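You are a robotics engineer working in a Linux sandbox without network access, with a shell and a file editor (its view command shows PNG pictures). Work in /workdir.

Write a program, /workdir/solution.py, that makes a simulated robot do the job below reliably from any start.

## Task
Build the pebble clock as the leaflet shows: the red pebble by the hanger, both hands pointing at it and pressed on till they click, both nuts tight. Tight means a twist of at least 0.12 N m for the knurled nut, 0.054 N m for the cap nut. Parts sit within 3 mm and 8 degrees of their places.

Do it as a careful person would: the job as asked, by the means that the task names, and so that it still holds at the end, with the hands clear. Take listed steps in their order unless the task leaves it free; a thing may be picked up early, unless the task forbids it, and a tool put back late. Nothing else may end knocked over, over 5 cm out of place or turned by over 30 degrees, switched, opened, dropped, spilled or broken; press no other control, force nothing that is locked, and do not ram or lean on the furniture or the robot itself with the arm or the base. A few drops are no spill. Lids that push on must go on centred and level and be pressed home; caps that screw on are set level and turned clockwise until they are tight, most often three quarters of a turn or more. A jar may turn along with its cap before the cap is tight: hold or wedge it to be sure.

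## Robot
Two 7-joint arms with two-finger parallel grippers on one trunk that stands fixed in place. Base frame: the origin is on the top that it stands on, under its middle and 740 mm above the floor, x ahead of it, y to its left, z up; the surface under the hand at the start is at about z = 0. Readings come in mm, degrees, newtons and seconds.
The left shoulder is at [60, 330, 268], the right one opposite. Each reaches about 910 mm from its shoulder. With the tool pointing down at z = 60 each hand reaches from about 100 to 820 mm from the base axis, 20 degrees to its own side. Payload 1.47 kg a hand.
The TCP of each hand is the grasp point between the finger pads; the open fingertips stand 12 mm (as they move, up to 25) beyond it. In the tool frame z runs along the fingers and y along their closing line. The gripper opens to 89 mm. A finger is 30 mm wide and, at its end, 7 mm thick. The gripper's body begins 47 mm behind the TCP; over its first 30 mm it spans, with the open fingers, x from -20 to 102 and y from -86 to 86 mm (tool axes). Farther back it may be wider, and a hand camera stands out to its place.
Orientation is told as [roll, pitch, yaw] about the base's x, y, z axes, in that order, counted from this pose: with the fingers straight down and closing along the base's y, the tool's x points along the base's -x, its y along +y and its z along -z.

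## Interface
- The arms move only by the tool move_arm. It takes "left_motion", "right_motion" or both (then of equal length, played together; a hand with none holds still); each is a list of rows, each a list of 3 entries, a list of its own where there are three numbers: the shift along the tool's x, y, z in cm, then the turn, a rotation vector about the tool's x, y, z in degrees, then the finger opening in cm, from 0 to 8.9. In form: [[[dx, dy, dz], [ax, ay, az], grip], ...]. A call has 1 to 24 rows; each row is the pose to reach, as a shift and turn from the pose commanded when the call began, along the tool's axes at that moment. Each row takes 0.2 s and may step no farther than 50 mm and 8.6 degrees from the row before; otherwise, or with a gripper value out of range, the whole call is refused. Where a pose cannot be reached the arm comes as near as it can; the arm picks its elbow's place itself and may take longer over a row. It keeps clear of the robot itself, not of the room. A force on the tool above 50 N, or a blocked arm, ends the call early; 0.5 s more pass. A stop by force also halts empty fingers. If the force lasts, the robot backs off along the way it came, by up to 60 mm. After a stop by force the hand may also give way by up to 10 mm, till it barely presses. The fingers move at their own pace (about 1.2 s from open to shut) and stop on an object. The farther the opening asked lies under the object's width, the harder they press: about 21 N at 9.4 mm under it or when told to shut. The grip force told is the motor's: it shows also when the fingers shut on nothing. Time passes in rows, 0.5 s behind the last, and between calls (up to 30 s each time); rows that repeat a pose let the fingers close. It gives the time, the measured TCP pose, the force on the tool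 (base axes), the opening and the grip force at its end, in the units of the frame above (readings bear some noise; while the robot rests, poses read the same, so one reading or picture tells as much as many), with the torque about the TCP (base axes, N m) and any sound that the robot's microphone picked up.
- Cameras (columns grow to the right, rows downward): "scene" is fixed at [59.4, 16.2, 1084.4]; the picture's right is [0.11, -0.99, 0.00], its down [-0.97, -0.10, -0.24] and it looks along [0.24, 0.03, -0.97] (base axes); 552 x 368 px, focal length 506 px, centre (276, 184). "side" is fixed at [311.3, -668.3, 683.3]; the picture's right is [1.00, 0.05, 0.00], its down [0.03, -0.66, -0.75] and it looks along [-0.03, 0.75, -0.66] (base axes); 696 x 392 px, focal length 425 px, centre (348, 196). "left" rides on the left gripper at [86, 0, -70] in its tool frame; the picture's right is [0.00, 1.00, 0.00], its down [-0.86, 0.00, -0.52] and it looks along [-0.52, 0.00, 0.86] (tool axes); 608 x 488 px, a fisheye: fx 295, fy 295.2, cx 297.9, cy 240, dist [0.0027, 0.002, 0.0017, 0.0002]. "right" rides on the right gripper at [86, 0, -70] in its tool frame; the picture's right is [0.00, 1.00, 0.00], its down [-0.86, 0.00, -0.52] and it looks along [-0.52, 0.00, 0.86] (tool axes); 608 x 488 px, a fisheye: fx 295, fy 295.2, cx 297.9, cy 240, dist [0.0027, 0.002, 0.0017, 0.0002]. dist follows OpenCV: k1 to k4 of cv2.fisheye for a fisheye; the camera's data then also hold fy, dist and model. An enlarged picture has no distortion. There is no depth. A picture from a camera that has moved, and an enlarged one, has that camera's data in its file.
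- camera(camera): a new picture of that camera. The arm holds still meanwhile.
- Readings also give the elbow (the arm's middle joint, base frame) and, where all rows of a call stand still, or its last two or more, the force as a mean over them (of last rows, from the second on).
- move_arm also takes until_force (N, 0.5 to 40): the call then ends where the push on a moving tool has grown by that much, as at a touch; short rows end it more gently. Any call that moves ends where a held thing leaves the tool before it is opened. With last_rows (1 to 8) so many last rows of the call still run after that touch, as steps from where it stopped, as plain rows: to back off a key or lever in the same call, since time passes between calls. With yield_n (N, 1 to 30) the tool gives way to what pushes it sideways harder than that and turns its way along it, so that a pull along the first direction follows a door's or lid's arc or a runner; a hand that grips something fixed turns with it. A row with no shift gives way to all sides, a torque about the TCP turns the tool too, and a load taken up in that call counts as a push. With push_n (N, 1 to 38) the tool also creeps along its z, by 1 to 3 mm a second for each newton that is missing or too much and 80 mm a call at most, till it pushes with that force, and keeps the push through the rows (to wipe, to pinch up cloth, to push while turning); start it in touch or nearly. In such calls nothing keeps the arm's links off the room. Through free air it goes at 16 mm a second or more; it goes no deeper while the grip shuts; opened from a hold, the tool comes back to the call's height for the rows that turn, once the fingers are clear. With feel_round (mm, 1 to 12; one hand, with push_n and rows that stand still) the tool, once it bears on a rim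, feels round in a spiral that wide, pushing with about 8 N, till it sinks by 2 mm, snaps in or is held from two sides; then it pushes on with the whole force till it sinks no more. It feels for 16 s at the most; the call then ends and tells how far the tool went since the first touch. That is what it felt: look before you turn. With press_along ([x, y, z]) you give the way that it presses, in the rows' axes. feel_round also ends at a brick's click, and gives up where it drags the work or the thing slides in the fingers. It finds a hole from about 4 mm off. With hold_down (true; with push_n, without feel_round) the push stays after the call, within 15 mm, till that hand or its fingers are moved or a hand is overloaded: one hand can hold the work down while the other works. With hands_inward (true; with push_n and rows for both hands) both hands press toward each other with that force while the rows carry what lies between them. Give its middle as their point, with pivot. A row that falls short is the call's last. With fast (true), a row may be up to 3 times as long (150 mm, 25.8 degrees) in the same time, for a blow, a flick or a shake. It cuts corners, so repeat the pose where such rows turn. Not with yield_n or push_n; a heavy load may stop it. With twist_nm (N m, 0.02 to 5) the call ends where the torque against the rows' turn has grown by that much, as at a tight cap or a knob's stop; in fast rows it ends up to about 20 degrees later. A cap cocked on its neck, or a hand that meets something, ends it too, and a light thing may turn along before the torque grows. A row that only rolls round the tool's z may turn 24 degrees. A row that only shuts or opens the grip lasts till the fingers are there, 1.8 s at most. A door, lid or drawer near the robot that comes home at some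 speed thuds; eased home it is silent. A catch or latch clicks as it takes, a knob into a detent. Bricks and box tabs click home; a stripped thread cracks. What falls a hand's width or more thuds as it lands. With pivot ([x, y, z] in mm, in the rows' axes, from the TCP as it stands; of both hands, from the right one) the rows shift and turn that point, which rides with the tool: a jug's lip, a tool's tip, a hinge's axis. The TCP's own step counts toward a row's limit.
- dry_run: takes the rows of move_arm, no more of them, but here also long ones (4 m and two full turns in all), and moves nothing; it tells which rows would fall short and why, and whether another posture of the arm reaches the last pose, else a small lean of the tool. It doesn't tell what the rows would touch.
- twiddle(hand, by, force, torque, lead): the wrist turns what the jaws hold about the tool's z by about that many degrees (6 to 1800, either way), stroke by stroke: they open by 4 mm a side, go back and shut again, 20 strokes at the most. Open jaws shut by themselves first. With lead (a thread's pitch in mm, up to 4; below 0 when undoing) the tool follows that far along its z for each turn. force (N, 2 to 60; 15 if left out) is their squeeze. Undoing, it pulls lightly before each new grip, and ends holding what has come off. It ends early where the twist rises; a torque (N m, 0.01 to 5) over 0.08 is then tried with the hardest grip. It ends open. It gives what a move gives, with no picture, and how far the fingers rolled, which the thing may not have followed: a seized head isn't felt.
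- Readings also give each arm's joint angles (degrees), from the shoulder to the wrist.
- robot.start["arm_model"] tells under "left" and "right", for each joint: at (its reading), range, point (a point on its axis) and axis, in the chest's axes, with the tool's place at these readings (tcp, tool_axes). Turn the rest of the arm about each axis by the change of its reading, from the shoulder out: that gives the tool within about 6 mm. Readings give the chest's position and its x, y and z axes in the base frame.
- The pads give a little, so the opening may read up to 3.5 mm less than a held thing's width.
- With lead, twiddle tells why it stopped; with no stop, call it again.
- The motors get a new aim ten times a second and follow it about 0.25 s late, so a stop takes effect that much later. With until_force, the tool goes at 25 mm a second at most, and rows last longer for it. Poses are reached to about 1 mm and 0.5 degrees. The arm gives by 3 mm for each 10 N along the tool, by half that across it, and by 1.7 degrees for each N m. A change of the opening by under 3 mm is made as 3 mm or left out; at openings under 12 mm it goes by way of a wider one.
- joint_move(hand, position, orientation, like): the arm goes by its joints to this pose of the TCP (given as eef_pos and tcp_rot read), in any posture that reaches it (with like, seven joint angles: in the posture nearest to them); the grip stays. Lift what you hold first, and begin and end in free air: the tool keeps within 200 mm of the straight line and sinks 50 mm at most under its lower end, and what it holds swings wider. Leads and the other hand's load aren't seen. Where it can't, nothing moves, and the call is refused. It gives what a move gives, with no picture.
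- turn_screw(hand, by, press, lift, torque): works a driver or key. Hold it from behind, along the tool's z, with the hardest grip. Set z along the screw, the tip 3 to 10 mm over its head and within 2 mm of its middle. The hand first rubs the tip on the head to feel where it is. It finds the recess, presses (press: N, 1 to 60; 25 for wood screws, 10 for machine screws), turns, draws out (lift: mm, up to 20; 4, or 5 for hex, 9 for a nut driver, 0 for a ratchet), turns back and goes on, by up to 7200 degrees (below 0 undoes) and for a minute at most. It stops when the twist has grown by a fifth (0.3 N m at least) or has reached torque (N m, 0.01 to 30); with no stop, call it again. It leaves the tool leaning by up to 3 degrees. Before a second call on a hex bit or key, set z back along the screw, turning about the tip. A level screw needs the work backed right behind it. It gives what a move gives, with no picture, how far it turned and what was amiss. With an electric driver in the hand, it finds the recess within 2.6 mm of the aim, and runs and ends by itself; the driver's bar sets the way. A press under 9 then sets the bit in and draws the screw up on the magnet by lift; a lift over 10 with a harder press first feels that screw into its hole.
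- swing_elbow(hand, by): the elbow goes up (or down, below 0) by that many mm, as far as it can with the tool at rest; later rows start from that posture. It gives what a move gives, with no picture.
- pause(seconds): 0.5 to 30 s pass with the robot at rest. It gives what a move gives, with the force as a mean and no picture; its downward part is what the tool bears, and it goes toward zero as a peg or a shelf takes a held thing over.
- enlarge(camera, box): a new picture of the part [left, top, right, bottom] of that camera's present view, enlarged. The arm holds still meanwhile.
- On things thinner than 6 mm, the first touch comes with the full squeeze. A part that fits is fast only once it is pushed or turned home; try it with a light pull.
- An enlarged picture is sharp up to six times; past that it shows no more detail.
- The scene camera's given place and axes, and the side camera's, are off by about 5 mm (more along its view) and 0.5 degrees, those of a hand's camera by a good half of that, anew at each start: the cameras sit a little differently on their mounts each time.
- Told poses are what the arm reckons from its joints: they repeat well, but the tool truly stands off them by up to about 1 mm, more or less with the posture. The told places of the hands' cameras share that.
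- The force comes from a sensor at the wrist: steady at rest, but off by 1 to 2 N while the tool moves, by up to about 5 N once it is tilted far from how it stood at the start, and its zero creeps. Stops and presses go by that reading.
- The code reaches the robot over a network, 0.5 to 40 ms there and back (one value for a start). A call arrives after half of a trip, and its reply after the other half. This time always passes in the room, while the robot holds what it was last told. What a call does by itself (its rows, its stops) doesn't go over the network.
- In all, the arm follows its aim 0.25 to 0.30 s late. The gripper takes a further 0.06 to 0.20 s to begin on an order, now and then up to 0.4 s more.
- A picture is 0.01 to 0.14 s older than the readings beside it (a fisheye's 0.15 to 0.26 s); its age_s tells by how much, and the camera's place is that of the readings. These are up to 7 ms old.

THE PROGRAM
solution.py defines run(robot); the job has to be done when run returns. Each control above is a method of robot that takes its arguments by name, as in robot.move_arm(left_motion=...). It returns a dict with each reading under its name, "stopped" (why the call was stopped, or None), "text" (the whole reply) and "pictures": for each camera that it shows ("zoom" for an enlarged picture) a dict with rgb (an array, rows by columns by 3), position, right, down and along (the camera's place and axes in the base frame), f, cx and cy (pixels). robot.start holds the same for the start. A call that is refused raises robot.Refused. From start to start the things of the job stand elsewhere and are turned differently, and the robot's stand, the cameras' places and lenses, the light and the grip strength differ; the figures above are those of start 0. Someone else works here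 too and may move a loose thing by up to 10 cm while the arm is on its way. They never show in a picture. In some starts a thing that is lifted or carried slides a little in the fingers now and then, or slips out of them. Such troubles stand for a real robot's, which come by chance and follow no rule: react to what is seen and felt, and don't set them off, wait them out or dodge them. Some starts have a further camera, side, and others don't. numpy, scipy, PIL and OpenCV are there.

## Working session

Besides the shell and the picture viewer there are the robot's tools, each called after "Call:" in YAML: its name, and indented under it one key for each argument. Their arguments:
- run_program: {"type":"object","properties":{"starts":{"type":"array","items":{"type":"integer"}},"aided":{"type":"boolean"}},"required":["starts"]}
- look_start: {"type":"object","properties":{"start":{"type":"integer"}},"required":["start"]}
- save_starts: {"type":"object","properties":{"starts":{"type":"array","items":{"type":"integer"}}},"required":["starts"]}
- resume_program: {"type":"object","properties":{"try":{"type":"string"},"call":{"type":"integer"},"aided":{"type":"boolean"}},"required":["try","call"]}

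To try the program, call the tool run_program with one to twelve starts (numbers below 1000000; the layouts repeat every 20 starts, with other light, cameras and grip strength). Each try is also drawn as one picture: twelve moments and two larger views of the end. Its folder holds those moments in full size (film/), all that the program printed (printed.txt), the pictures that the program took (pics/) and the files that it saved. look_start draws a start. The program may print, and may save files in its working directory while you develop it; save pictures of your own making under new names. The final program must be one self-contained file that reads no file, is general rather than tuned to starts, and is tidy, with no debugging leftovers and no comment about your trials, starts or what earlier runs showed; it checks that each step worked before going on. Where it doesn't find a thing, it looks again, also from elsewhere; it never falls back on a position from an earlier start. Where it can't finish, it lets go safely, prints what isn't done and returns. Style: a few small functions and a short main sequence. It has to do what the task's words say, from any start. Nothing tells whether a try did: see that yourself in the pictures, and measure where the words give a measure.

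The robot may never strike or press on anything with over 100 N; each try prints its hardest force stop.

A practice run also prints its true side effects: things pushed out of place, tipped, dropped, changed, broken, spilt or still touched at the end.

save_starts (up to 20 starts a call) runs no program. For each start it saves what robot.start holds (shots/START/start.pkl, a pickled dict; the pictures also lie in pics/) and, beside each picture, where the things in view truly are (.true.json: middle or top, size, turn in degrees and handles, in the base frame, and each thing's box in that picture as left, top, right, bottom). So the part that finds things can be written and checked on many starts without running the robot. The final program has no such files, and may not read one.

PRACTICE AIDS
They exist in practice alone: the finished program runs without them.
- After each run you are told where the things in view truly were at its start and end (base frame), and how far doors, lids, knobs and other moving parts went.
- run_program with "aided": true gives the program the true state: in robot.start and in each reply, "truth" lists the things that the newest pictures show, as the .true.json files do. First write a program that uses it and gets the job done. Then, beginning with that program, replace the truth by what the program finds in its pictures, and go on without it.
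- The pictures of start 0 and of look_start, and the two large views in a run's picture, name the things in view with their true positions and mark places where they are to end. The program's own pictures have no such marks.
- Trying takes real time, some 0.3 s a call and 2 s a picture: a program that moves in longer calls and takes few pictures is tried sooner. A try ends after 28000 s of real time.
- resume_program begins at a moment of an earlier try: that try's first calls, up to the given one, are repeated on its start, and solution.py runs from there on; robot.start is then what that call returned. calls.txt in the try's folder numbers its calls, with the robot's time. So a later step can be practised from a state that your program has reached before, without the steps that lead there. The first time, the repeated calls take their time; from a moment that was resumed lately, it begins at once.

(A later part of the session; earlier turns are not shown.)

```bash
cd /workdir && cat src/e_arm.py src/f_plan.py
```

```text
# ---------------------------------------------------------------- the arms

class Space:
    """Tells how closely the hand and its camera's rays pass the things in a height map."""

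    def __init__(self, heights):
        self.grown = functools.cache(lambda margin: cv2.dilate(heights, disc(2 * margin + 1)))

    def room(self, points, *margins):
        """How high the points stand over the things, these being widened by each margin."""
        uv = cells(points)
        return [(points[..., 2] - lookup(self.grown(margin), uv)).min(-1) for margin in margins]

    def crowding(self, places, R, hand):
        """A cost for each place of the TCP: nothing with room all round, infinite in touch."""
        fingers, body = (np.float32(places)[..., None, :] + np.float32(points @ R.T) for points in hand)
        touch, close, near = self.room(fingers, 1, 3, 6)
        body_touch, body_near = self.room(body, 6, 12)
        cost = 14 * (close < 1) + 4 * (near < 1) + 3 * (touch < 1.6) + 10 * (body_near < 10)
        return np.where((touch < 1) | (body_touch < 4), np.inf, cost)

    def obstruction(self, target, way):
        """A cost for what stands before and behind a part that is seen from this direction."""
        steps = np.arange(-16, 200, 4.)
        rays = target + circle(11, 5, 8)[:, None] + steps[:, None] * way
        blocked = rays[..., 2] < lookup(self.grown(1), cells(rays))
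        behind = blocked & (steps < 0) & (rays[..., 2] > target[2] - 3)
        return 70 * (blocked & (steps > 8)).any(1).mean() + 15 * behind.any(1).mean()


class Arm:
    def __init__(self, robot, readings, name):
        self.robot, self.readings, self.name = robot, readings, name
        self.mount, self.bias, self.white = np.zeros(6), np.zeros(3), np.full(3, 200.)
        self.opening, self.parked, self.clicks = min(self.gap(), OPEN), False, 0
        self.side, self.lens = (1 if name == 'left' else -1), robot.start['pictures'][name]
        model, chest = robot.start['arm_model'][name], np.array(robot.start['chest position'])
        self.zero, self.limits = np.array(model['at']), np.array(model['range'])
        self.points, self.axes = model['point'] + chest, unit(model['axis'])
        self.tcp, self.tool_axes = model['tcp'] + chest, np.array(model['tool_axes']).T
        self.shoulder = self.points[0] * [1, 1, 0]

    def call(self, control, **arguments):
        reply = getattr(self.robot, control)(**arguments)
        self.readings.update(reply)
        self.clicks += 'snap' in reply['text']
        return reply

    def read(self, key):
        return np.array(self.readings[f'{self.name}_{key}'], float)

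    def pose(self):
        return self.read('eef_pos') + self.bias, Rotation.from_euler('xyz', self.read('tcp_rot'), degrees=True).as_matrix() @ DOWN

    def gap(self):
        return float(self.read('finger_gap'))

    def holds(self):
        return self.read('grip_force') > 5 and self.gap() > self.opening + 1.5

    def forward(self, joints):
        """The tool's pose, and the joints' points and axes."""
        R, shift, points, axes = np.eye(3), np.zeros(3), [], []
        for point, axis, turn in zip(self.points, self.axes, joints - self.zero):
            points.append(R @ point + shift)
            axes.append(R @ axis)
            R = R @ rot(axis * turn)
            shift = points[-1] - R @ point
        return R @ self.tcp + shift, R @ self.tool_axes, np.array(points), np.array(axes)

    def facing(self, p):
        """The easy posture turned towards a point."""
        return np.array([heading(p - self.shoulder) * self.axes[0, 2], 0, 0, 110, 0, 70, 0])

    def neutral(self, p):
        """The tool's yaw over a point with the last joint in the middle of its range."""
        return heading(self.forward(self.facing(p))[1][:, 1]) - 90

    def solve(self, p, R):
        """Joint angles that reach the pose with the elbow up, or None."""
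        joints = self.facing(p)
        _, S, _, axes = self.forward(joints)
        joints[6] = wrap(heading(R[:, 1]) - heading(S[:, 1])) * np.sign(axes[6, 2])
        weights = np.array([1, 1, .05, 1, 1, 1, 1])
        for _ in range(25):
            tcp, S, points, axes = self.forward(joints)
            error = np.r_[p - tcp, cv2.Rodrigues(R @ S.T)[0][:, 0] * 200]
            if np.linalg.norm(error) < .5:
                return joints
            J = np.r_[np.cross(axes, tcp - points).T, axes.T * 200]
            step = np.degrees(weights * (J.T @ np.linalg.solve(J * weights @ J.T + 30 * np.eye(6), error)))
            joints = np.clip(joints + step / max(1, abs(step).max() / 25), *(self.limits + [4, -4]).T)
        return None

    def strain(self, p, R):
        """A cost for a pose: for joints near their ends, a long reach, or passing near the camera pole."""
        out = (p - self.shoulder) * [1, 1, 0]
        reach = np.linalg.norm(out)
        passing = self.shoulder + out * np.clip(-self.shoulder @ out / reach ** 2, 0, 1)
        joints = self.solve(p, R) if np.linalg.norm(passing) > 100 else None
        if joints is None:
            return np.inf
        over = np.r_[abs(joints[[2, 4, 6]]) - [25, 90, 140], joints[3] - 164, 45 - joints[3], 7 - joints[5] / 2]
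        return np.maximum(np.r_[over, (reach - 480) / 8, (170 - np.hypot(*p[:2])) / 4], 0).sum()

    def wrist_turn(self, p, R):
        """By how much the tool turns about the vertical on its way to this pose."""
        now, then = self.read('joint angles'), self.solve(p, R)
        if then is None:
            raise Trouble(f'the {self.name} arm cannot reach a pose')
        rough = (then - now) @ self.forward((now + then) / 2)[3][:, 2]
        return rough + wrap(heading(R[:, 1]) - heading(self.pose()[1][:, 1]) - rough)

    def rows(self, rows, **options):
        motion = [[(shift / 10).tolist(), turn.tolist(), self.opening / 10] for shift, turn in rows]
        reply = self.call('move_arm', **{self.name + '_motion': motion}, **options)
        if 'left the tool' in (reply['stopped'] or ''):
            raise Trouble('the part slipped out of the fingers')
        return reply

    def stay(self, count, **options):
        return self.rows([(np.zeros(3), np.zeros(3))] * count, **options)

    def grip(self, opening):
        self.opening = float(opening)
        self.stay(1)

    def push(self, force, **options):
        """Presses straight down with this force."""
        return self.stay(5, push_n=force, press_along=(-UP @ self.pose()[1]).tolist(), **options)

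    def move(self, *poses, rest=0, step=45, **options):
        """Goes through the poses along straight lines; tells why it stopped early, if it did."""
        steps, self.parked = [], False
        for (p0, R0), (p1, R1) in zip((self.pose(), *poses), poses):
            turn = rotvec(R0.T @ R1)
            count = int(np.ceil(max(dist(p0, p1) / step, np.linalg.norm(turn) / 7.8) - .01))
            steps += [(p0 + (p1 - p0) * k / count, R0 @ rot(turn * k / count)) for k in range(1, count + 1)]
        steps = (steps or [poses[-1]]) + [poses[-1]] * rest
        for first in range(0, len(steps), 22):
            p0, R0 = self.pose()
            rows = [((p - p0) @ R0, rotvec(R0.T @ R)) for p, R in steps[first:first + 22]]
            stopped = self.rows(rows, **options)['stopped']
            if stopped:
                return stopped
        return None

    def touch(self, p, R, force=2.5):
        """Goes slowly towards a pose, and tells whether it met something on the way."""
        return bool(self.move((p, R), rest=1, step=1.2, until_force=force))

    def align(self, p, R):
        """Goes to a nearby pose as exactly as the arm can."""
        for _ in range(4):
            if self.move((p, R), rest=2):
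                raise Trouble('the hand met something')
            now, S = self.pose()
            if dist(now[:2], p[:2]) < .3 and np.linalg.norm(rotvec(S.T @ R)) < .4:
                break

    def raise_elbow(self):
        easy = self.solve(*self.pose())
        if easy is not None and dist(self.forward(easy)[2][3], self.read('elbow')) > 90:
            self.call('swing_elbow', hand=self.name, by=150)

    def travel(self, p, R, space, load=()):
        """Goes to a pose through free air, round or over whatever stands between."""
        self.raise_elbow()
        (p0, R0), yaw = self.pose(), self.wrist_turn(p, R)
        start, end = p0 - self.shoulder, p - self.shoulder
        swing, tip = heading(end) - heading(start), rotvec(R0.T @ spin(-yaw) @ R)
        shares = np.linspace(0, 1, int(max(dist(p0, p) / 36, np.hypot(yaw, np.linalg.norm(tip)) / 7.5)) + 3)
        turns = np.array([spin(yaw * s) @ R0 @ rot(tip * s) for s in shares])
        arc = np.array([spin(swing * s) @ (start * (1 - s) + spin(-swing) @ end * s) for s in shares]) + self.shoulder
        hand = np.vstack([*gripper_points(*[round(max(self.opening, self.gap()))] * 2), *load]) @ turns.transpose(0, 2, 1)
        paths = []
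        for bulge in (0, 50, -50, 100, -100, 160):
            path = arc + (1 - (2 * shares[:, None] - 1) ** 6) * [bulge, 0, 0]
            points = path[:, None] + hand
            room = np.minimum(space.room(points, 6)[0] - 4, points[..., 2].min(1) - FLOOR)
            safe = np.pad(path[:, 2] - room, 1)
            path[:, 2] = np.max([path[:, 2], safe[:-2], safe[1:-1], safe[2:]], 0)
            paths.append(((path - arc)[:, 2].max() + abs(bulge), path))
        path = min(paths, key=lambda choice: choice[0])[1]
        if path[:, 2].max() > 520:
            raise Trouble('no free way')
        if self.move(*zip(path, turns), (p, R), rest=3) or dist(self.pose()[0], p) > 6:
            raise Trouble(f'the {self.name} arm did not get where it should')

    def above(self, p, R, load=()):
        """The place over a pose from which the fingers go down to it, flat side first."""
        way = unit(UP - R[2, 1] * R[:, 1])
        lowest = p[2] + (np.vstack([*gripper_points(30, 30), *load]) @ R[2]).min()
        return p + way * max(FLOOR + 2 - lowest, 25) / way[2]

    def park(self, space):
        if not self.parked:
            self.travel(np.array([250, 620 * self.side, 300.]), tool(-135 + 45 * self.side), space)
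            self.parked = True

    def look(self, point, radius):
        """An enlarged view of the ball of this radius round a point."""
        p, R = self.pose()
        x, y, z = ((point - p) @ R - CAMERA) @ rot([0, -31, 0]) @ spin(90)
        middle = np.array([self.lens['cx'], self.lens['cy']]) + self.lens['f'] * np.arctan2(np.hypot(x, y), z) * unit([x, y])
        half = min(self.lens['f'] * radius / np.linalg.norm([x, y, z]), 240)
        middle = np.clip(middle, half, np.array(self.lens['rgb'].shape[1::-1]) - half)
        box = [int(edge) for edge in (*(middle - half), *(middle + half))]
        return View(self.call('enlarge', camera=self.name, box=box)['pictures']['zoom'], self)


# ---------------------------------------------------------------- planning a move

LEANS = (-35, -28, -20, -10, 0, 10, 20, 30, 38, 46, 54)
GRIPS = grid((0, -3.5, 3.5, -7, 7, -10, 10, -12.5, 12.5), (0, 1.5, 2, 3.2, 4.5, 6, 7.2))   # across and into the pads
YAWS = np.arange(0, 360, 15.)


def closing_lines(part):
    """Nearly level directions in which the fingers can close on the part."""
    axis = part.R[:, 2]
    lines = np.array([spin(yaw)[:, 0] for yaw in heading(np.cross(UP, axis) + [0, 1e-6, 0]) + YAWS])
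    if 'hand' in part.kind:
        lines = np.array([part.R @ spin(FLAT + yaw)[:, 0] for yaw in YAWS])
    elif part.kind.endswith('nut'):
        lines -= np.outer(lines @ axis, axis)
    return [unit(y) for y in lines if np.linalg.norm(y) > .8 and abs(unit(y)[2]) < .5]


def grasps(part, space):
    """For each way of holding the tool: its places round the part, and their costs."""
    axis, body = part.R[:, 2], part.pieces()[0] - part.p
    for y in closing_lines(part):
        down = unit(y * y[2] - UP)
        level = np.c_[np.cross(y, down), y, down]
        coaxial = np.clip(np.degrees(np.arctan2(-axis @ level[:, 0], -axis @ down)), LEANS[0], LEANS[-1])
        for lean in {*LEANS, round(coaxial)}:
            R = level @ rot([0, lean, 0])
            local = body @ R
            low, high = local[:, 1].min(), local[:, 1].max()
            contacts = np.array([local[abs(local[:, 1] - side) < .4].mean(0) for side in (low, high)])
            hold = np.min([np.minimum(15 - abs(GRIPS[:, 0] + x), GRIPS[:, 1] - z) for x, _, z in contacts], 0)
            places = part.p - np.c_[GRIPS[:, 0], np.full(len(GRIPS), -(low + high) / 2), TIP - GRIPS[:, 1]] @ R.T
            grasp = SimpleNamespace(R=R, lean=lean, width=high - low, opening=round(high - low + 9))
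            grasp.hand = gripper_points(round(grasp.width), grasp.opening)
            costs = (space.crowding(places, R, grasp.hand) + np.where(hold > -.5, 30 * np.exp(-hold / 2.5), np.inf)
                     + dist(*contacts[:, ::2]) + abs(lean) / 8 + 40 * abs(y[2]) + abs(GRIPS[:, 0]) / 5)
            if np.isfinite(costs).any():
                yield grasp, places, costs


def seat_goals(table, seats, part, grasp):
    """How a part that is held this way can go onto one of the seats."""
    R, fit = upright(part.R), FITS[part.kind]
    askew = angle(grasp.R[:, 2], -part.R[:, 2])
    if part.kind.endswith('nut'):
        costs = np.where((askew < 3) & (GRIPS[:, 0] == 0), 0, np.inf)
    elif 'hand' in part.kind:
        costs = askew * .6 + 60 * (round(heading(grasp.R[:, 1] @ part.R) - FLAT) % 45 > 0)
    else:
        costs = askew * .2
    yaws = [table.dial.yaw - heading(R[:, 0])] if 'hand' in part.kind else YAWS
    places = np.array([table.dial.seat(*seat) for seat in seats])
    yield costs, SimpleNamespace(R=R, places=places, yaws=yaws, reach=fit.reach, slack=fit.slack, seats=seats)


def rest_goals(spots, part, grasp):
    """How it can be laid on a free spot, so that it is easier to take from there."""
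    for lean in LEANS:
        R = rot(grasp.R[:, 1] * (lean - grasp.lean)) @ part.R
        height = -(np.vstack(SHAPES[part.kind]) @ R[2]).min()
        tilt = angle(R[:, 2], UP)
        cost = abs(tilt - 60) if 'pebble' in part.kind else tilt / 2 + max(tilt - 40, 0)
        yield cost + abs(lean) / 8, SimpleNamespace(R=R, places=spots + UP * (height + .3), yaws=YAWS,
                                                    reach=height - 1.6, slack=6, seats=None)


def free_spots(heights, near):
    """A few places on the bare table with room all round."""
    room = cv2.distanceTransform(np.uint8(heights == 0), cv2.DIST_L2, 5)
    spots, chosen = grid(range(130, 560, 15), range(-525, 530, 15), [0]), []
    reach = dist(abs(spots), [60, 330, 0])
    costs = np.maximum(85 - lookup(room, cells(spots)), 0) * 8 + np.maximum(340 - reach, 0) * 2 + dist(spots, near) / 2
    for spot in spots[np.argsort(costs)[:250]]:
        if len(chosen) < 5 and all(dist(spot, other) > 70 for other in chosen):
            chosen.append(spot)
    return np.array(chosen)


def plan_move(arms, part, choices, goals, space, noise):
    """The best arm, grasp and tool pose for bringing the part to one of its goals."""
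    def options():
        for grasp, places, costs in choices:
            for extra, goal in goals(part, grasp):
                turn = goal.R @ part.R.T
                if (turn @ grasp.R)[2, 2] > -.5:
                    continue
                below = -(grasp.hand[0] @ (turn @ grasp.R)[2]).min() - (places - part.p) @ turn[2]
                short = np.maximum(below - goal.reach, 0)
                total = np.where(short < goal.slack + .05, costs + extra + 3 * short, np.inf)
                k = total.argmin()
                yield total[k] + noise(), (grasp, places[k], goal, short[k])

    def with_arm(grasp, p, goal, short):
        for arm in arms:
            cost = arm.strain(p, grasp.R) + arm.strain(arm.above(p, grasp.R), grasp.R) / 2 + 4 * arm.parked
            yield cost + noise(), (arm, grasp, p, goal, short)

    def with_place(arm, grasp, p, goal, short):
        for yaw in goal.yaws:
            turn = spin(yaw) @ goal.R @ part.R.T
            R, places = turn @ grasp.R, goal.places + UP * short + turn @ (p - part.p)
            for k, cost in enumerate(space.crowding(places + UP, R, grasp.hand)):
                yield cost + abs(wrap(yaw)) / 40, (SimpleNamespace(
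                    arm=arm, part=part, grasp=grasp, pick=p, place=places[k], R=R, short=short,
                    seat=goal.seats and goal.seats[k]),)

    def reachable(plan):
        yield plan.arm.strain(plan.place, plan.R), plan

    return cheapest(options(), with_arm, with_place, reachable, limit=250)


def plan_part(arms, table, part, seats, noise):
    """Straight onto a seat where that is safe; else to a free spot, lying better."""
    heights = table.heights(but=part, more=part.pieces()[1:])
    space = Space(heights)
    choices = list(grasps(part, space))
    cost, plan = plan_move(arms, part, choices, functools.partial(seat_goals, table, seats), space, noise)
    if cost > 70:
        goals = functools.partial(rest_goals, free_spots(heights, part.p))
        other_cost, other = plan_move(arms, part, choices, goals, space, noise)
        plan = other if other_cost + 40 < cost else plan
    if plan is None:
        raise Trouble(f'there is no way to take the {part.kind}')
    return plan


def way_out(dial, part):
    """The shortest shift that frees a part which lies partly under the dial."""
    over = morph(fill(SIZE, [cells(s) for s in (dial.body(), *dial.solids())]), cv2.MORPH_DILATE, 7)
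    for shift in np.vstack([circle(radius, 0) for radius in range(0, 40, 3)]):
        if part.p[2] < FACE and not lookup(over, cells(part.points() + shift)).any():
            return shift
    return np.zeros(3)


def viewpoint(arm, space, target, views, noise):
    """A tool pose from which the camera sees the target freely and from a new side."""
    (p0, R0), hand = arm.pose(), gripper_points(OPEN, OPEN)

    def ways():
        for azimuth, elevation in grid(range(0, 360, 30), (45, 60, 78)):
            way = spin(azimuth) @ rot([0, -elevation, 0])[:, 0]
            alike = sum(max(55 - angle(way, view.p - target), 0) for view in views)
            yield space.obstruction(target, way) + 2 * alike + elevation / 10 + noise(), (azimuth, way)

    def poses(azimuth, way):
        for turn, lean, distance in grid((-40, 0, 40), (-20, 0), (200, 260)):
            R = tool(azimuth + 180 + turn, lean)
            p = target + way * distance - R @ CAMERA
            if angle(hand[0] - CAMERA, -way @ R).min() > 13:
                yield (distance - 200 - lean) / 5 + dist(p, p0) / 50, (p, R)

    def checked(p, R):
        cost = space.crowding(p - 8 * UP, R, hand) + arm.strain(p, R)
        yield cost + (abs(arm.wrist_turn(p, R)) / 12 if np.isfinite(cost) else 0), (p, R)

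    return cheapest(ways(), poses, checked)[1]
```

```bash
cd /workdir && cat src/g_job.py dev.py lg.sh
```

```text
# ---------------------------------------------------------------- looking round

STATIONS = ((170, 125), (430, 125), (430, 375), (250, 400))    # mirrored for the right arm

# The tool's turn and lean, and the dial's middle in the tool frame.
CALIBRATION = ((125, 0, 60, -70, 190), (105, 25, -60, 70, 110), (65, -20, 50, 80, 120), (30, 0, -65, -80, 100),
               (0, 20, 60, 0, 200), (-30, -20, -60, 60, 180), (-65, 25, 40, -80, 110), (-105, 0, 65, 80, 110),
               (-125, -15, -60, -60, 170))


class Scout:
    """Moves the hand cameras about and keeps the table's model up to date."""

    def __init__(self, robot):
        readings = dict(robot.start)
        self.arms = [Arm(robot, readings, name) for name in ('left', 'right')]
        self.table, self.calibrated = Table(), False
        self.doubt, self.random = 0, np.random.default_rng(0)

    def noise(self):
        """A random cost, so that what has failed is tried in another way."""
        return self.doubt * self.random.random()

    def space(self):
        return Space(self.table.heights())

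    def go(self, arm, p, R, load=(), space=None):
        space = space or self.space()
        for other in self.arms:
            if other is not arm:
                other.park(space)
        arm.travel(p, R, space, load)

    def overlook(self, arm, spot):
        """A wide view straight down on a spot."""
        poses = [(spot + 420 * UP - R @ CAMERA, R) for R in (tool(yaw, 15) for yaw in YAWS)]
        space = self.space()

        def checked(p, R):
            cost = space.crowding(p, R, gripper_points(OPEN, OPEN)) + arm.strain(p, R)
            yield cost + (abs(arm.wrist_turn(p, R)) / 25 if np.isfinite(cost) else 0), (p, R)

        pose = cheapest(((abs(dist(p[:2], arm.shoulder[:2]) - 420) / 15, (p, R)) for p, R in poses), checked)[1]
        if pose is None:
            return []
        arm.opening = OPEN
        self.go(arm, *pose, space=space)
        return [arm.look(spot, 205)]

    def survey(self, shift):
        """Finds the dial, the obstacles and all parts that are not known yet or have moved."""
        table = self.table
        views = [view for arm in self.arms for x, y in STATIONS
                 for view in self.overlook(arm, np.array([x, y * arm.side, 0]) + shift)]
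        dial = find_dial(views)
        if not self.calibrated:
            for arm in self.arms:
                whiten(arm, dial, views)
        table.dial = turn_to_hanger(refine_dial(dial, views) or dial, views)
        table.map(views)
        if not self.calibrated:
            for arm in self.arms[::-1]:
                self.calibrate(arm)
            table.map([view.correct(view.arm.mount, view.arm.bias) for view in views])
            self.calibrated = True
        table.forget_missing(views)
        self.gather(table.strays(views))

    def calibrate(self, arm):
        """Finds how the camera sits on its mount from unlike views of the dial's twelve holes."""
        dial, space, views = self.table.dial, self.space(), []
        middle = dial.at(UP * FACE)
        for turn, lean, *offset in CALIBRATION:
            for share in (1, .8, .6, .3, 0):
                R = tool(arm.neutral(middle) + turn * share, lean * share)
                p = middle - R @ np.multiply(offset, [share, share, 1])
                if space.crowding(p - 20 * UP, R, gripper_points(OPEN, OPEN)) + arm.strain(p, R) < 8:
                    self.go(arm, p, R, space=space)
                    views.append(arm.look(middle, 95))
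                    break
        spots = [dark_spots(view) for view in views]

        def errors(x):
            holes = Dial(*x[6:]).holes()
            found = [view.correct(x[:6], 0).on(uv, holes[0, 2]) for view, uv in zip(views, spots)]
            return np.array([holes - seen[dist(holes[:, None], seen).argmin(1)] for seen in found])[..., :2]

        fit = least_squares(lambda x: np.r_[errors(x).ravel(), x[:3] * .02], np.r_[np.zeros(6), dial.p[:2], dial.yaw, 0],
                            loss='soft_l1', f_scale=.5)
        if np.median(abs(errors(fit.x))) > .4:
            raise Trouble(f'the {arm.name} camera could not be calibrated')
        arm.mount, arm.bias = fit.x[:6], arm.bias - UP * fit.x[9]
        self.table.dial = Dial(*fit.x[6:9])

    def gather(self, strays):
        """Takes a close look at each of the strays, nearest first."""
        table, todo = self.table, []
        for colour, p in strays:
            if all(other != colour or dist(p[:2], q[:2]) > 19 for other, q in todo):
                todo.append((colour, p))
        here = self.arms[0].pose()[0]
        while todo:
            colour, p = todo.pop(int(np.argmin([dist(here, q) for _, q in todo])))
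            alike = [part for part in table.parts() if COLOURS[part.kind] == colour]
            if table.lacking(colour) and all(dist((p - part.p) * [1, 1, .5], 0) > 12 for part in alike):
                self.locate(colour, p)
                here = p

    def locate(self, colour, near):
        """Recognises the part near a point from three or more sides and adds it to the loose ones."""
        table, space, views, sides = self.table, self.space(), [], []
        arm = min(self.arms, key=lambda arm: dist(near, arm.shoulder) + 60 * arm.parked)
        arm.opening = OPEN
        while len(views) < 5 and (pose := viewpoint(arm, space, near, views, self.noise)):
            self.go(arm, *pose, space=space)
            views.append(table.screen(arm.look(near, 50), near, colour))
            sides.append(outline(views[-1], colour, near, 14))
            good = sum(len(side) > 10 for side in sides)
            if len(views) - good > 1 + good:
                break
            if good >= 3:
                fits = [recognise(kind, views, sides, near) for kind in SHAPES if COLOURS[kind] == colour]
                part, score, _ = max(fits, key=lambda fit: fit[1] * fit[2])
                if score > (.5 if part.kind.endswith('nut') else .62) and part.kind in table.lacking(colour):
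                    table.loose.append(part)
                    return part
        return None

    def inspect(self, arm, part, axes, give):
        """The part as one view from here shows it, or None if it is not about where it should be."""
        view = arm.look(part.points().mean(0), 45 if 'hand' in part.kind else 26)
        seen, score = follow(part, self.table.screen(view, part.p, COLOURS[part.kind]), stiffness(axes, give))
        return seen if score > .5 else None

    def sight_dial(self, arm):
        """Brings the dial's pose up to date with one wide view from where the hand is."""
        views = [arm.look(self.table.dial.at(UP * FACE), 160)]
        dial = refine_dial(self.table.dial, views, 16)
        dial = dial and refine_dial(dial, views, 3)
        if dial is None:
            raise Trouble('the dial has moved')
        self.table.dial = dial


def whiten(arm, dial, views):
    """Takes the dial's face as that camera's white."""
    face = dial.at(np.vstack([circle(radius, FACE) for radius in (30, 45, 85)]))
    pixels = np.vstack([lookup(view.rgb, view.px(face))[view.shows(face)] for view in views if view.arm is arm])
    if len(pixels) < 8:
        raise Trouble(f'the {arm.name} camera did not see the dial')
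    arm.white = np.median(pixels, 0)


def dark_spots(view):
    grey = view.rgb.mean(2)
    spots = grey < .72 * cv2.morphologyEx(grey, cv2.MORPH_CLOSE, disc(41))
    _, _, stats, middles = cv2.connectedComponentsWithStats(spots.astype(np.uint8))
    middles = middles[(stats[:, 4] > 50) & (stats[:, 4] < 900)]
    if len(middles) < 6:
        raise Trouble("the dial's holes are not in view")
    return middles


# ---------------------------------------------------------------- building

class Builder(Scout):
    plan = None

    def advance(self):
        """Brings one part of the current step onto its seat, or nearer to it."""
        table = self.table
        seats = table.open_seats()
        parts = [part for part in table.loose if any(part.kind == seat[0] for seat in seats)]
        if not parts:
            raise Trouble(f'the {seats[0][0]} was not found')
        for part, seat in itertools.product(parts, seats):
            if table.sits_on(part, seat) and abs(table.misaim(part)) < 3.5:
                return self.drive_home(part, seat)
        part = max(parts, key=lambda part: (round(part.tilt() / 20), -MARKS.count(part.kind)))
        self.plan = plan = plan_part(self.arms, table, part, [seat for seat in seats if seat[0] == part.kind], self.noise)
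        self.grasp(plan)
        if plan.seat and table.sits_on(part, plan.seat):
            return self.fasten(plan)
        self.lift(plan)
        if plan.seat:
            self.insert(plan)
            return self.fasten(plan)
        self.lay_down(plan, plan.place, plan.R)
        if not self.locate(COLOURS[part.kind], plan.held.moved(plan.place, plan.R).p):
            raise Trouble(f'the {part.kind} rolled away')

    def grasp(self, plan):
        arm, part, R = plan.arm, plan.part, plan.grasp.R
        arm.opening, arm.clicks = plan.grasp.opening, 0
        self.go(arm, arm.above(plan.pick, R), R)
        self.table.loose.remove(part)
        seen = self.inspect(arm, part, np.eye(3), (4, 4, .3, 1, 1, 6))
        if seen is None or dist(seen.p, part.p) > 3.5:
            raise Trouble(f'the {part.kind} is no longer where it was')
        plan.pick = p = plan.pick + (seen.p - part.p) * [1, 1, 0]
        arm.align(arm.above(p, R), R)
        if arm.move((p, R), rest=1, until_force=4) and arm.pose()[0][2] > p[2] + 1:
            raise Trouble(f'the fingers met something beside the {part.kind}')
        plan.held = seen.within(*arm.pose())
        plan.held.p[1] -= np.mean([f(plan.held.pieces()[0][:, 1]) for f in (min, max)])
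        arm.grip(max(plan.grasp.width - 10, 3))
        if not arm.holds() or abs(arm.gap() - plan.grasp.width) > 3.5:
            raise Trouble(f'the {part.kind} is not in the fingers')

    def lift(self, plan):
        p, R = plan.pick + way_out(self.table.dial, plan.part), plan.grasp.R
        if plan.arm.move((p + UP, R), (p + 14 * UP, R), until_force=6):
            raise Trouble(f'the {plan.part.kind} is caught')

    def carry(self, plan, p, R):
        load = plan.held.pieces()
        self.go(plan.arm, plan.arm.above(p, R, load), R, load)
        if not plan.arm.holds():
            raise Trouble(f'the {plan.part.kind} slipped out of the fingers')

    def lay_down(self, plan, p, R):
        self.carry(plan, p, R)
        plan.arm.move((p, R), until_force=3)
        self.release(plan.arm, plan.grasp.opening)

    def release(self, arm, opening):
        arm.grip(opening)
        p, R = arm.pose()
        arm.move((arm.above(p, R), R), rest=2)

    def seating(self, plan):
        """Looks at the dial and the held part, and gives the tool's pose with that part on its seat."""
        arm, kind = plan.arm, plan.part.kind
        self.sight_dial(arm)
        p, R = arm.pose()
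        part = plan.held.moved(p, R)
        part = self.inspect(arm, part, R, (1.5, .3, .15, .5, 3, 5)) or part
        plan.held = part.within(p, R)
        turn = np.eye(3) if kind.endswith('nut') else upright(part.R) @ part.R.T
        turn = spin(self.table.misaim(part.moved(0, turn))) @ turn
        return self.table.dial.seat(*plan.seat) + turn @ (p - part.p), turn @ R

    def gauge(self, arm, kind, p, R):
        """Touches the shaft's tip with the part's rim; this settles the depth that a picture leaves open."""
        aside = p + UP * FITS[kind].entry + .68 * SHAPES[kind][0][:, 0].max() * R[:, 1]
        arm.align(aside + 4 * UP, R)
        if not arm.touch(aside - 4 * UP, R, 2):
            raise Trouble(f'the {kind} does not meet the shaft')
        sight, higher = R @ (CAMERA - [0, 0, 45]), arm.pose()[0][2] - aside[2]
        arm.move((aside + (higher + 3) * UP, R))
        return sight / sight[2] * higher

    def insert(self, plan):
        """Lowers the part into its hole or onto the shaft, feeling round where it bears on a rim."""
        arm, kind, fit = plan.arm, plan.part.kind, FITS[plan.part.kind]
        self.carry(plan, plan.place, plan.R)
        p, R = self.seating(plan)
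        plan.place = p = p if 'pebble' in kind else p + self.gauge(arm, kind, p, R)
        arm.align(p + UP * (fit.entry + 3), R)
        for search in ({}, {'feel_round': 2.5}, {'feel_round': 4}, {'feel_round': 5}, None):
            now, R = arm.pose()
            arm.touch(np.r_[now[:2], min(now[2], p[2] + plan.short)], R)
            if arm.pose()[0][2] < p[2] + fit.home:
                return
            if search is not None:
                arm.push(8 if search else 4, **search)
        raise Trouble(f'the {kind} does not go on')

    def fasten(self, plan):
        """Screws or presses the held part home and lets go of it."""
        arm, kind = plan.arm, plan.part.kind
        if 'hand' in kind and not arm.clicks:
            self.aim(arm, plan.held.moved(*arm.pose()))
        R = upright(plan.held.moved(*arm.pose()).R)
        if kind.endswith('nut'):
            self.tighten(arm, kind, plan.place[2])
        else:
            self.press(arm, (10,) if 'pebble' in kind else (12, 16, 20))
        self.release(arm, plan.grasp.opening)
        self.check(arm, plan.seat, R, firm='hand' not in kind)

    def aim(self, arm, part):
        """Turns a hand that is still loose on the shaft till it points to the hanger."""
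        for _ in range(4):
            part = self.inspect(arm, part, np.eye(3), (.7, .7, 1, 3, 3, 10)) or part
            (p, R), error = arm.pose(), self.table.misaim(part)
            if abs(error) < 2:
                return
            turns = [spin(a) for a in np.linspace(0, error, int(abs(error) / 7) + 2)[1:]]
            if arm.move(*[(part.p + turn @ (p - part.p), turn @ R) for turn in turns], rest=2, twist_nm=.25):
                break
            part = Part(part.kind, part.p, turns[-1] @ part.R)
        raise Trouble(f'the {part.kind} does not turn to the hanger')

    def press(self, arm, forces):
        """Presses down with each of the forces in turn, till something clicks."""
        for force in forces:
            if not arm.clicks:
                arm.push(force)
        arm.push(1)

    def tighten(self, arm, kind, seated):
        """Turns a nut till it is tight; seated is the TCP's height with the nut home."""
        fit = FITS[kind]
        arm.push(4)
        for _ in range(7):
            p, R = arm.pose()
            if p[2] < seated:
                arm.move((np.r_[p[:2], seated + .5], R))
            turns = np.clip((arm.pose()[0][2] - seated + .7) / fit.pitch, .5, 5)
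            reply = arm.call('twiddle', hand=arm.name, by=360 * turns, force=18, torque=fit.torque, lead=fit.pitch)
            arm.opening = arm.gap()
            if 'rose to the torque' in (reply['stopped'] or ''):
                return
        raise Trouble(f'the {kind} does not get tight')

    def check(self, arm, seat, R, firm):
        """Looks at a part that should be on its seat, turned like this, and notes if it is home."""
        table, kind = self.table, seat[0]
        self.sight_dial(arm)
        expected = Part(kind, table.dial.seat(*seat), R)
        part = self.inspect(arm, expected, np.eye(3), (.7, .7, 5, 2, 2, 15))
        if 'hand' in kind and arm.clicks:
            table.fit(part or expected, seat)
        elif part is None or not table.sits_on(part, seat):
            raise Trouble(f'the {kind} is not on its seat')
        elif firm and part.p[2] < expected.p[2] + 1.5 and abs(table.misaim(part)) < 8:
            table.fit(part, seat)
        else:
            table.loose.append(part)

    def drive_home(self, part, seat):
        """Presses or screws home a part that sits on its seat already."""
        table, kind, fit = self.table, part.kind, FITS[part.kind]
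        table.loose.remove(part)
        opening = 2 * round(SHAPES[kind][0][:, 0].max() + 5) if kind.endswith('nut') else 8
        tips = -fit.reach if kind.endswith('nut') else SHAPES[kind][0][:, 2].max()
        space, hand, lift = self.space(), gripper_points(opening, opening), UP * (tips + TIP)
        options = [(space.crowding(part.p + lift, tool(yaw), hand) + 4 * arm.parked, (arm, tool(yaw)))
                   for arm in self.arms for yaw in YAWS]
        choice = cheapest(options, lambda arm, R: [(arm.strain(part.p + lift, R), (arm, R))])[1]
        if choice is None:
            raise Trouble(f'the {kind} is out of reach')
        arm, R = choice
        arm.opening, arm.clicks = opening, 0
        self.go(arm, arm.above(part.p + lift, R), R)
        self.sight_dial(arm)
        home = table.dial.seat(*seat)
        arm.align(np.r_[home[:2], part.p[2] + 4] + lift, R)
        if kind.endswith('nut'):
            arm.touch(np.r_[home[:2], part.p[2]] + lift, R)
            arm.grip(opening - 20)
            self.tighten(arm, kind, (home + lift)[2])
        else:
            arm.touch(home + lift - 2 * UP, R)
            self.press(arm, (12,) if 'pebble' in kind else (14, 19, 24, 30))
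        self.release(arm, opening)
        self.check(arm, seat, part.R, firm=True)

    def let_go(self):
        """Puts back whatever is still held and lifts both hands clear."""
        for arm in self.arms:
            p, R = arm.pose()
            if arm.holds() and not arm.move((arm.above(p, R, self.plan.held.pieces()), R), until_force=4):
                self.lay_down(self.plan, self.plan.pick, self.plan.grasp.R)
            elif p[2] < FLOOR + TIP:
                self.release(arm, arm.gap() + 8 if arm.holds() else arm.gap())


def run(robot):
    builder = Builder(robot)
    table, moves = builder.table, 0
    for attempt in range(14):
        try:
            builder.let_go()
            builder.survey(spin(100 * attempt)[:, 0] * 45 * (attempt > 0))
            while table.open_seats() and moves < 60:
                builder.advance()
                moves, builder.doubt = moves + 1, builder.doubt / 2
            break
        except (Trouble, robot.Refused) as trouble:
            print('Looking again:', trouble)
            builder.doubt += 5
    builder.let_go()
    for arm in builder.arms:
        arm.park(builder.space())
    undone = [seat[0] for step in STEPS for seat in step if seat not in table.fitted]
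    print('Not done: ' + ', '.join(undone) if undone else 'The clock is built.')


# ======================= development harness
import re, zlib, base64, time, traceback, contextlib, pickle
_T0=time.time(); _S=dict(truth={},n=0,clock=0)
def _f(x,k=1): return np.round(np.asarray(x,float),k).tolist()
def _log(*a): print('%4d %5d'%(time.time()-_T0,_S['clock']),*a,flush=True)
def _part(q): return None if q is None else '%s %s t%.0f h%.0f'%(q.kind[:6],_f(q.p),q.tilt(),heading(q.R[:,0] if q.tilt()<5 or 'hand' in q.kind else q.R[:,2]))
def _true(q):
    T=_S.get('now') or []
    if q is None or not T: return ''
    c=q.p+q.R@({'hour hand':[15.4,0,0],'minute hand':[23.4,0,0]}.get(q.kind,[0,0,0]) if 'pebble' not in q.kind else [0,0,(SHAPES[q.kind][0][:,2].max()-19)/2])
    t=min(T,key=lambda t:dist(t['centre'],c))
    return '| true d%s t%s y%s'%(_f(c-t['centre']),t['tilt'],t['yaw']) if dist(t['centre'],c)<25 else '| true none'
def _wrap(owner,name,after=None,before=None):
    old=owner[name] if isinstance(owner,dict) else getattr(owner,name)
    def new(*a,**k):
        t=time.time()
        if before: before(*a,**k)
        r=old(*a,**k); _S['dt']=time.time()-t
        if after: after(r,*a,**k)
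        return r
    if isinstance(owner,dict): owner[name]=new
    else: setattr(owner,name,new)
def _held(r,arm):
    p,R=arm.pose(); k=_S.get('kind','')
    T=[t for t in r.get('truth') or [] if k and 'pebble' not in k and k.split()[0] in t['name']]
    return '[z%s t%s y%s]'%(T[0]['centre'][2],T[0]['tilt'],T[0]['yaw']) if T else ''
def _call(r,arm,control,**k):
    _S['n']+=1; _S['clock']=r.get('clock',_S['clock'])
    if r.get('truth'): _S['now']=r['truth']
    if control=='enlarge': return
    if control=='swing_elbow': return
    if abs(arm.read('joint angles')[2])>80 or control=='joint_move': _log('   q #%d'%_S['n'],control,arm.name[0],_f(arm.read('joint angles'),0),_f(arm.pose()[0],0))
    o={a:(round(b,2) if isinstance(b,float) else b) for a,b in k.items() if 'motion' not in a and a not in('press_along','hand')}
    ex=[re.sub(r'stopped in row (\d+) \(\w+ hand\):',r'STOP\1',l.replace('the force on the tool changed by as much as was asked','touch').split('; the comm')[0].replace('tool went since the first touch',''))[:70] for l in r['text'].split('\n') if not l.startswith(('left_','right_','chest','clock','left joints','right joints'))]
    rows=k.get(arm.name+'_motion',[])
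    if o or ex or VERBOSE or (rows and rows[-1][2]!=_S.get('g') and len(rows)==1):
        _log('   #%d'%_S['n'],arm.name[0],len(rows),o,_f(arm.pose()[0]),_f(arm.read('tcp_rot'),0),'F',_f(arm.read('ft_force')),'g%.1f/%.0f'%(arm.gap(),arm.read('grip_force')),_held(r,arm),*ex)
    if rows: _S['g']=rows[-1][2]
def _look(v,arm,point,radius): _S.setdefault('views',[]).append(v); _S['views']=_S['views'][-8:]; v.n=_S['n']
def _outline(r,view,colour,near,reach): view.mask,view.hid,view.planes=view.colour(colour),view.hidden,r
def _save(tag,views,parts):
    ims=[]
    for v in views:
        im=v.rgb[:,:,::-1].astype(np.uint8).copy()
        if hasattr(v,'hid'):
            im[v.hid]=im[v.hid]*.75+(40,0,0); cv2.drawContours(im,contours(v.mask&~v.hid),-1,(0,255,0),1)
        for q,c in zip(parts,((0,0,255),(255,255,0))):
            if q is not None:
                cv2.drawContours(im,contours(v.cover(q.pieces())),-1,c,1)
        ims.append(cv2.resize(im,(608,608)))
    if ims: cv2.imwrite('%04d_%s.jpg'%(_S['n'],tag.replace(' ','_')),np.hstack(ims),[1,85])
def _dump(tag,views,**more):
    D=[dict(rgb=cv2.imencode('.png',v.rgb.round().astype(np.uint8))[1],f=v.f,c=v.centre,p=v.p,A=v.A,pose=v.pose,gap=v.gap,white=v.arm.white,hid=getattr(v,'hid',None)) for v in views]
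    pickle.dump((D,more),open('%04d_%s.pk'%(_S['n'],tag.replace(' ','_')),'wb'))
def _tab(t): return dict(dial=(*t.dial.p[:2],t.dial.yaw,t.dial.p[2]),blocks=t.blocks,posts=t.posts,parts=[(q.kind,q.p,q.R) for q in t.parts()])
def _pre_locate(s,colour,near): _S['views']=[]; _S['scores']=[]; _S['kinds']=s.table.lacking(colour)
def _locate(r,s,colour,near):
    _log('locate',colour,_f(near,0),len(_S['views']),_S['views'] and _S['views'][0].arm.name[0],_S['scores'][-3:],'->',_part(r),_true(r),'%.0fs'%_S['dt']); _save('loc',_S['views'],[r])
    if DUMP or r is None or len(_S['views'])>3 or (r.tilt()>1): _dump('loc',_S['views'],colour=colour,near=near,truth=_S.get('now'),table=_tab(s.table),kinds=_S['kinds'])
def _inspect(r,s,arm,part,axes,give):
    v=_S['views'][-1]; q,sc=_S.pop('follow',(None,0))
    _log(' inspect #%d'%_S['n'],_part(part),'n',len(v.planes),'sc %.2f'%sc,'fill %.2f'%_S.pop('fill',-1),'OK' if r else 'NO',q and ('d',_f((q.p-part.p)@axes),_f(rotvec(q.R@part.R.T)@axes,0)),_true(q or part)); _save('ins',[v],[q,part])
    if r is None or DUMP: _dump('ins',[v],part=(part.kind,part.p,part.R),axes=axes,give=give,truth=_S.get('now'),table=_tab(s.table))
def _plan(p,arms,table,part,seats,noise):
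    h=part.within(p.pick,p.grasp.R); _S['kind']=part.kind
    _log('PLAN',_part(part),p.arm.name[0],'yaw %.0f lean %.0f roll %.0f'%(heading(p.grasp.R[:,1])-90,p.grasp.lean,np.degrees(np.arcsin(p.grasp.R[2,1]))),'off %.1f depth %.1f w %.1f'%(h.p[0],TIP-h.p[2],p.grasp.width),'->',p.seat and _f(p.seat[1:],0),_f(p.place,0),'yaw %.0f tip %.0f'%(heading(p.R[:,1])-90,angle(p.R[:,2],-UP)),'t%.0f short %.1f'%(h.moved(p.place,p.R).tilt(),p.short),'cost',_S.pop('costs',0),'%.1fs'%_S['dt'])
def _dial(r,s,arm=None):
    d=s.table.dial; T=[t for t in _S.get('now') or [] if 'dial' in t['name']]
    _log(' dial',_f(d.p),'%.1f'%d.yaw,T and ('true',_f(np.array(T[0]['centre'])-14.5*spin(T[0]['yaw']+90)[:,0])[:2],T[0]['yaw']+90))
_G=globals()
_wrap(Arm,'call',_call); _wrap(Arm,'look',_look); _wrap(_G,'outline',_outline); _wrap(Scout,'locate',_locate,_pre_locate); _wrap(Scout,'inspect',_inspect)
_wrap(_G,'recognise',lambda r,kind,*a:_S['scores'].append((kind[:3],round(float(r[1]),2),round(float(r[2]),2))))
_wrap(_G,'follow',lambda r,*a:_S.update(follow=r)); _wrap(_G,'filled',lambda r,*a:_S.update(fill=r)); _wrap(_G,'plan_part',_plan)
_wrap(_G,'plan_move',lambda r,*a:_S.setdefault('costs',[]).append(round(float(r[0]),1)))
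_wrap(Scout,'sight_dial',_dial,lambda s,arm:None); _wrap(Scout,'calibrate',lambda r,s,arm:(_log('cal',arm.name,_f(arm.mount,2),_f(arm.bias[2],2)),_dial(r,s)))
_wrap(Table,'strays',lambda r,t,views:(_log('strays',len(r),'loose',len(t.loose),'fitted',len(t.fitted)),_save('survey',views,[]),DUMP and _dump('survey',views,table=_tab(t),walls=cv2.imencode('.png',(t.wall_heights/2).astype(np.uint8))[1])))
_wrap(Table,'fit',lambda r,t,part,seat:_log('FITTED',_part(part),len(t.fitted)))
_wrap(_G,'refine_dial',lambda r,d,views,*a,**k:r is None and (_save('nodial',views,[]),_dump('nodial',views,dial=(*d.p[:2],d.yaw,d.p[2]))))
def _state(b):
    t=b.table; P=lambda q:(q.kind,q.p,q.R)
    d=dict(arms=[(a.mount,a.bias,a.white,a.opening,a.parked) for a in b.arms],dial=(*t.dial.p[:2],t.dial.yaw,t.dial.p[2]),blocks=t.blocks,posts=t.posts,
           walls=cv2.imencode('.png',np.ceil(t.wall_heights/2).astype(np.uint8))[1].tobytes(),loose=[P(q) for q in t.loose],fitted={k:P(q) for k,q in t.fitted.items()})
    open('%04d.state'%_S['n'],'wb').write(base64.b64encode(zlib.compress(pickle.dumps(d)))); _log('state',_S['n'])
_wrap(Builder,'advance',None,_state)
def _restore(b,shift):
    d=pickle.loads(zlib.decompress(base64.b64decode(STATE))); t=b.table; Scout.survey=_survey; b.calibrated=True
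    for a,x in zip(b.arms,d['arms']): a.mount,a.bias,a.white,a.opening,a.parked=x
    t.dial,t.blocks,t.posts=Dial(*d['dial']),d['blocks'],d['posts']; t.wall_heights=cv2.imdecode(np.frombuffer(d['walls'],np.uint8),0).astype(np.float32)*2
    t.loose=[Part(*q) for q in d['loose']]; t.fitted={k:Part(*q) for k,q in d['fitted'].items()}
_survey=Scout.survey
if STATE: Scout.survey=_restore; _S['n']=N0
false=False; MODEL={"left": {"at": [55.75, -46.75, -31.26, 127.56, -22.36, 94.25, -148.51], "range": [[-175.0, 175.0], [-116.0, 118.0], [-175.0, 175.0], [-3.0, 181.0], [-175.0, 175.0], [-95.0, 178.0], [-175.0, 175.0]], "point": [[60.0, 330.0, 0.0], [60.0, 330.0, 0.0], [-60.1, 506.4, 200.8], [-20.3, 496.3, 233.5], [281.9, 346.4, 331.0], [281.9, 346.4, 331.0], [347.0, 306.8, 234.1]], "axis": [[0.0, 0.0, -1.0], [0.8266, 0.5628, 0.0], [0.4099, -0.602, -0.6852], [0.5065, 0.775, -0.378], [-0.8512, 0.5193, -0.0758], [0.5207, 0.8537, 0.0015], [-0.0023, -0.0004, 1.0]], "slides": [false, false, false, false, false, false, false], "tcp": [347.4, 306.9, 84.3], "tool_axes": [[-1.0, -0.0019, -0.0023], [-0.0019, 1.0, 0.0004], [0.0023, 0.0004, -1.0]]}, "right": {"at": [9.88, 23.09, 29.1, 82.55, -11.18, 77.3, -140.46], "range": [[-175.0, 175.0], [-116.0, 118.0], [-175.0, 175.0], [-3.0, 181.0], [-175.0, 175.0], [-95.0, 178.0], [-175.0, 175.0]], "point": [[60.0, -330.0, 0.0], [60.0, -330.0, 0.0], [173.2, -310.3, 269.6], [210.4, -277.9, 251.6], [490.7, -66.4, 250.2], [490.7, -66.4, 250.2], [549.2, -18.0, 153.2]], "axis": [[0.0, 0.0, 1.0], [-0.1716, 0.9852, 0.0], [0.3863, 0.0673, 0.9199], [-0.5907, 0.784, 0.1907], [0.7525, 0.6206, -0.2204], [-0.6359, 0.7717, 0.0017], [-0.0015, 0.0009, -1.0]], "slides": [false, false, false, false, false, false, false], "tcp": [549.0, -17.8, 3.4], "tool_axes": [[-1.0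, 0.0008, 0.0015], [0.0008, 1.0, 0.0009], [-0.0015, 0.0009, -1.0]]}}
_wrap(Builder,'gauge',lambda r,*a:_log(' gauge',_f(r)))
_run=run
def run(robot):
    if 'left' not in robot.start['pictures']:
        for c in ('left','right'): robot.start['pictures'][c]=robot.camera(camera=c)['pictures'][c]
        _S['n']+=2
        robot.start.setdefault('arm_model',MODEL)
    if ONLY:
        keep=[[s for s in step if ONLY(s)] for step in STEPS]
        Table.open_seats=lambda t:next(filter(None,([s for s in st if s not in t.fitted] for st in keep)),[])
    if SKIP_GREY:
        g=Scout.gather; Scout.gather=lambda s,strays:g(s,[x for x in strays if x[1][1]<190])
    with open('log.txt','w') as f, contextlib.redirect_stdout(f):
        try: _run(robot)
        except Exception: traceback.print_exc(file=f)
        _log('end')
    L=open('log.txt').read().split('\n')
    print('\n'.join([l[:150] for l in L if l.startswith(('Looking','Not done','The clock','Traceback'))]+L[-2:]))
#!/bin/bash
# lg.sh RUNPREFIX 'from pattern' nlines [occurrence]
f=$(ls runs/$1*/log.txt | head -1); n=$(grep -n -- "$2" $f | sed -n "${4:-1}p" | cut -d: -f1)
tail -n +$n $f | grep -v " state \|  q #" | head -${3:-30} | sed -E "s/^ *[0-9]+ +[0-9]+ +//; s/np.float64//; s/'until_force'/uf/; s/'push_n'/pn/; s/'feel_round'/fr/; s/, / /g; s/-0\.0/0/g; s/\.0([] ,)])/\1/g; s/'force': 18 'torque': [0-9.]+ 'lead': [0-9.]+//" | cut -c1-${W:-190}
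```

View /workdir/start0/pics/000_scene.png

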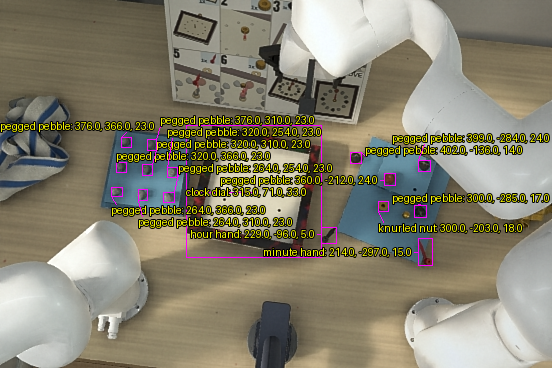

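```bash
cd /workdir && ls runs | tail -20; ls shots | head -30; nproc; free -g; cat shots/0/pics/*scene*.true.json | head -60
```

```text
024_start3
024_start7
025_start12
025_start3
026_start12
026_start14
027_start12
028_start12
029_start12
030_start12
030_start18
031_start12
032_start12
033_start12
034_start12
035_start12
036_start0
036_start2
036_start3
036_start7
0
1
10
11
12
13
14
15
16
17
18
19
2
3
4
5
6
7
8
9
2
               total        used        free      shared  buff/cache   available
Mem:               3           0           3           0           0           3
Swap:              0           0           0
{"time_s": 0.0, "things": [{"name": "clock dial", "centre": [315.0, 71.0, 33.0], "size": [240.0, 269.0, 66.0], "yaw": -95.0, "tilt": 0, "foot_top_z": [0.0, 67.0], "box": [186, 125, 321, 257]}, {"name": "pegged pebble", "centre": [360.0, -212.0, 24.0], "size": [26.0, 23.0, 29.0], "yaw": -168.0, "tilt": 0, "foot_top_z": [10.0, 39.0], "box": [384, 173, 395, 185]}, {"name": "pegged pebble", "centre": [264.0, 366.0, 23.0], "size": [22.0, 19.0, 26.0], "yaw": 85.0, "tilt": 0, "foot_top_z": [10.0, 36.0], "box": [111, 187, 122, 196]}, {"name": "pegged pebble", "centre": [264.0, 310.0, 23.0], "size": [22.0, 19.0, 26.0], "yaw": -155.0, "tilt": 0, "foot_top_z": [10.0, 36.0], "box": [138, 189, 147, 200]}, {"name": "pegged pebble", "centre": [300.0, -285.0, 17.0], "size": [25.0, 23.0, 28.0], "yaw": 76.0, "tilt": 66, "foot_top_z": [-2.0, 35.0], "box": [414, 205, 426, 217]}, {"name": "pegged pebble", "centre": [264.0, 254.0, 23.0], "size": [22.0, 19.0, 26.0], "yaw": 43.0, "tilt": 0, "foot_top_z": [10.0, 36.0], "box": [163, 192, 174, 202]}, {"name": "pegged pebble", "centre": [320.0, 366.0, 23.0], "size": [22.0, 19.0, 26.0], "yaw": -129.0, "tilt": 0, "foot_top_z": [10.0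, 36.0], "box": [116, 162, 126, 172]}, {"name": "pegged pebble", "centre": [402.0, -136.0, 14.0], "size": [25.0, 23.0, 28.0], "yaw": -154.0, "tilt": 0, "foot_top_z": [0.0, 28.0], "box": [350, 152, 361, 163]}, {"name": "pegged pebble", "centre": [320.0, 310.0, 23.0], "size": [22.0, 19.0, 26.0], "yaw": -136.0, "tilt": 0, "foot_top_z": [10.0, 36.0], "box": [142, 164, 152, 175]}, {"name": "pegged pebble", "centre": [320.0, 254.0, 23.0], "size": [22.0, 19.0, 26.0], "yaw": 129.0, "tilt": 0, "foot_top_z": [10.0, 36.0], "box": [167, 167, 177, 177]}, {"name": "pegged pebble", "centre": [399.0, -284.0, 24.0], "size": [25.0, 23.0, 28.0], "yaw": -113.0, "tilt": 0, "foot_top_z": [10.0, 38.0], "box": [418, 160, 430, 171]}, {"name": "pegged pebble", "centre": [376.0, 366.0, 23.0], "size": [22.0, 19.0, 26.0], "yaw": 177.0, "tilt": 0, "foot_top_z": [10.0, 36.0], "box": [121, 137, 131, 147]}, {"name": "pegged pebble", "centre": [376.0, 310.0, 23.0], "size": [22.0, 19.0, 26.0], "yaw": -177.0, "tilt": 0, "foot_top_z": [10.0, 36.0], "box": [147, 139, 156, 150]}, {"name": "knurled nut", "centre": [300.0, -203.0, 18.0], "size": [21.0, 21.0, 8.0], "yaw": 74.0, "tilt": 0, "foot_top_z": [14.0, 22.0], "box": [378, 201, 388, 211]}, {"name": "hour hand", "centre": [229.0, -96.0, 5.0], "size": [15.0, 46.0, 9.0], "yaw": -125.0, "tilt": 0, "foot_top_z": [0.0, 9.0], "box": [321, 227, 336, 243]}, {"name": "minute hand", "centre": [214.0, -297.0, 15.0], "size": [15.0, 62.0, 9.0], "yaw": -55.0, "tilt": 26, "foot_top_z": [-1.0, 31.0], "box": [418, 238, 432, 265]}]}
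```

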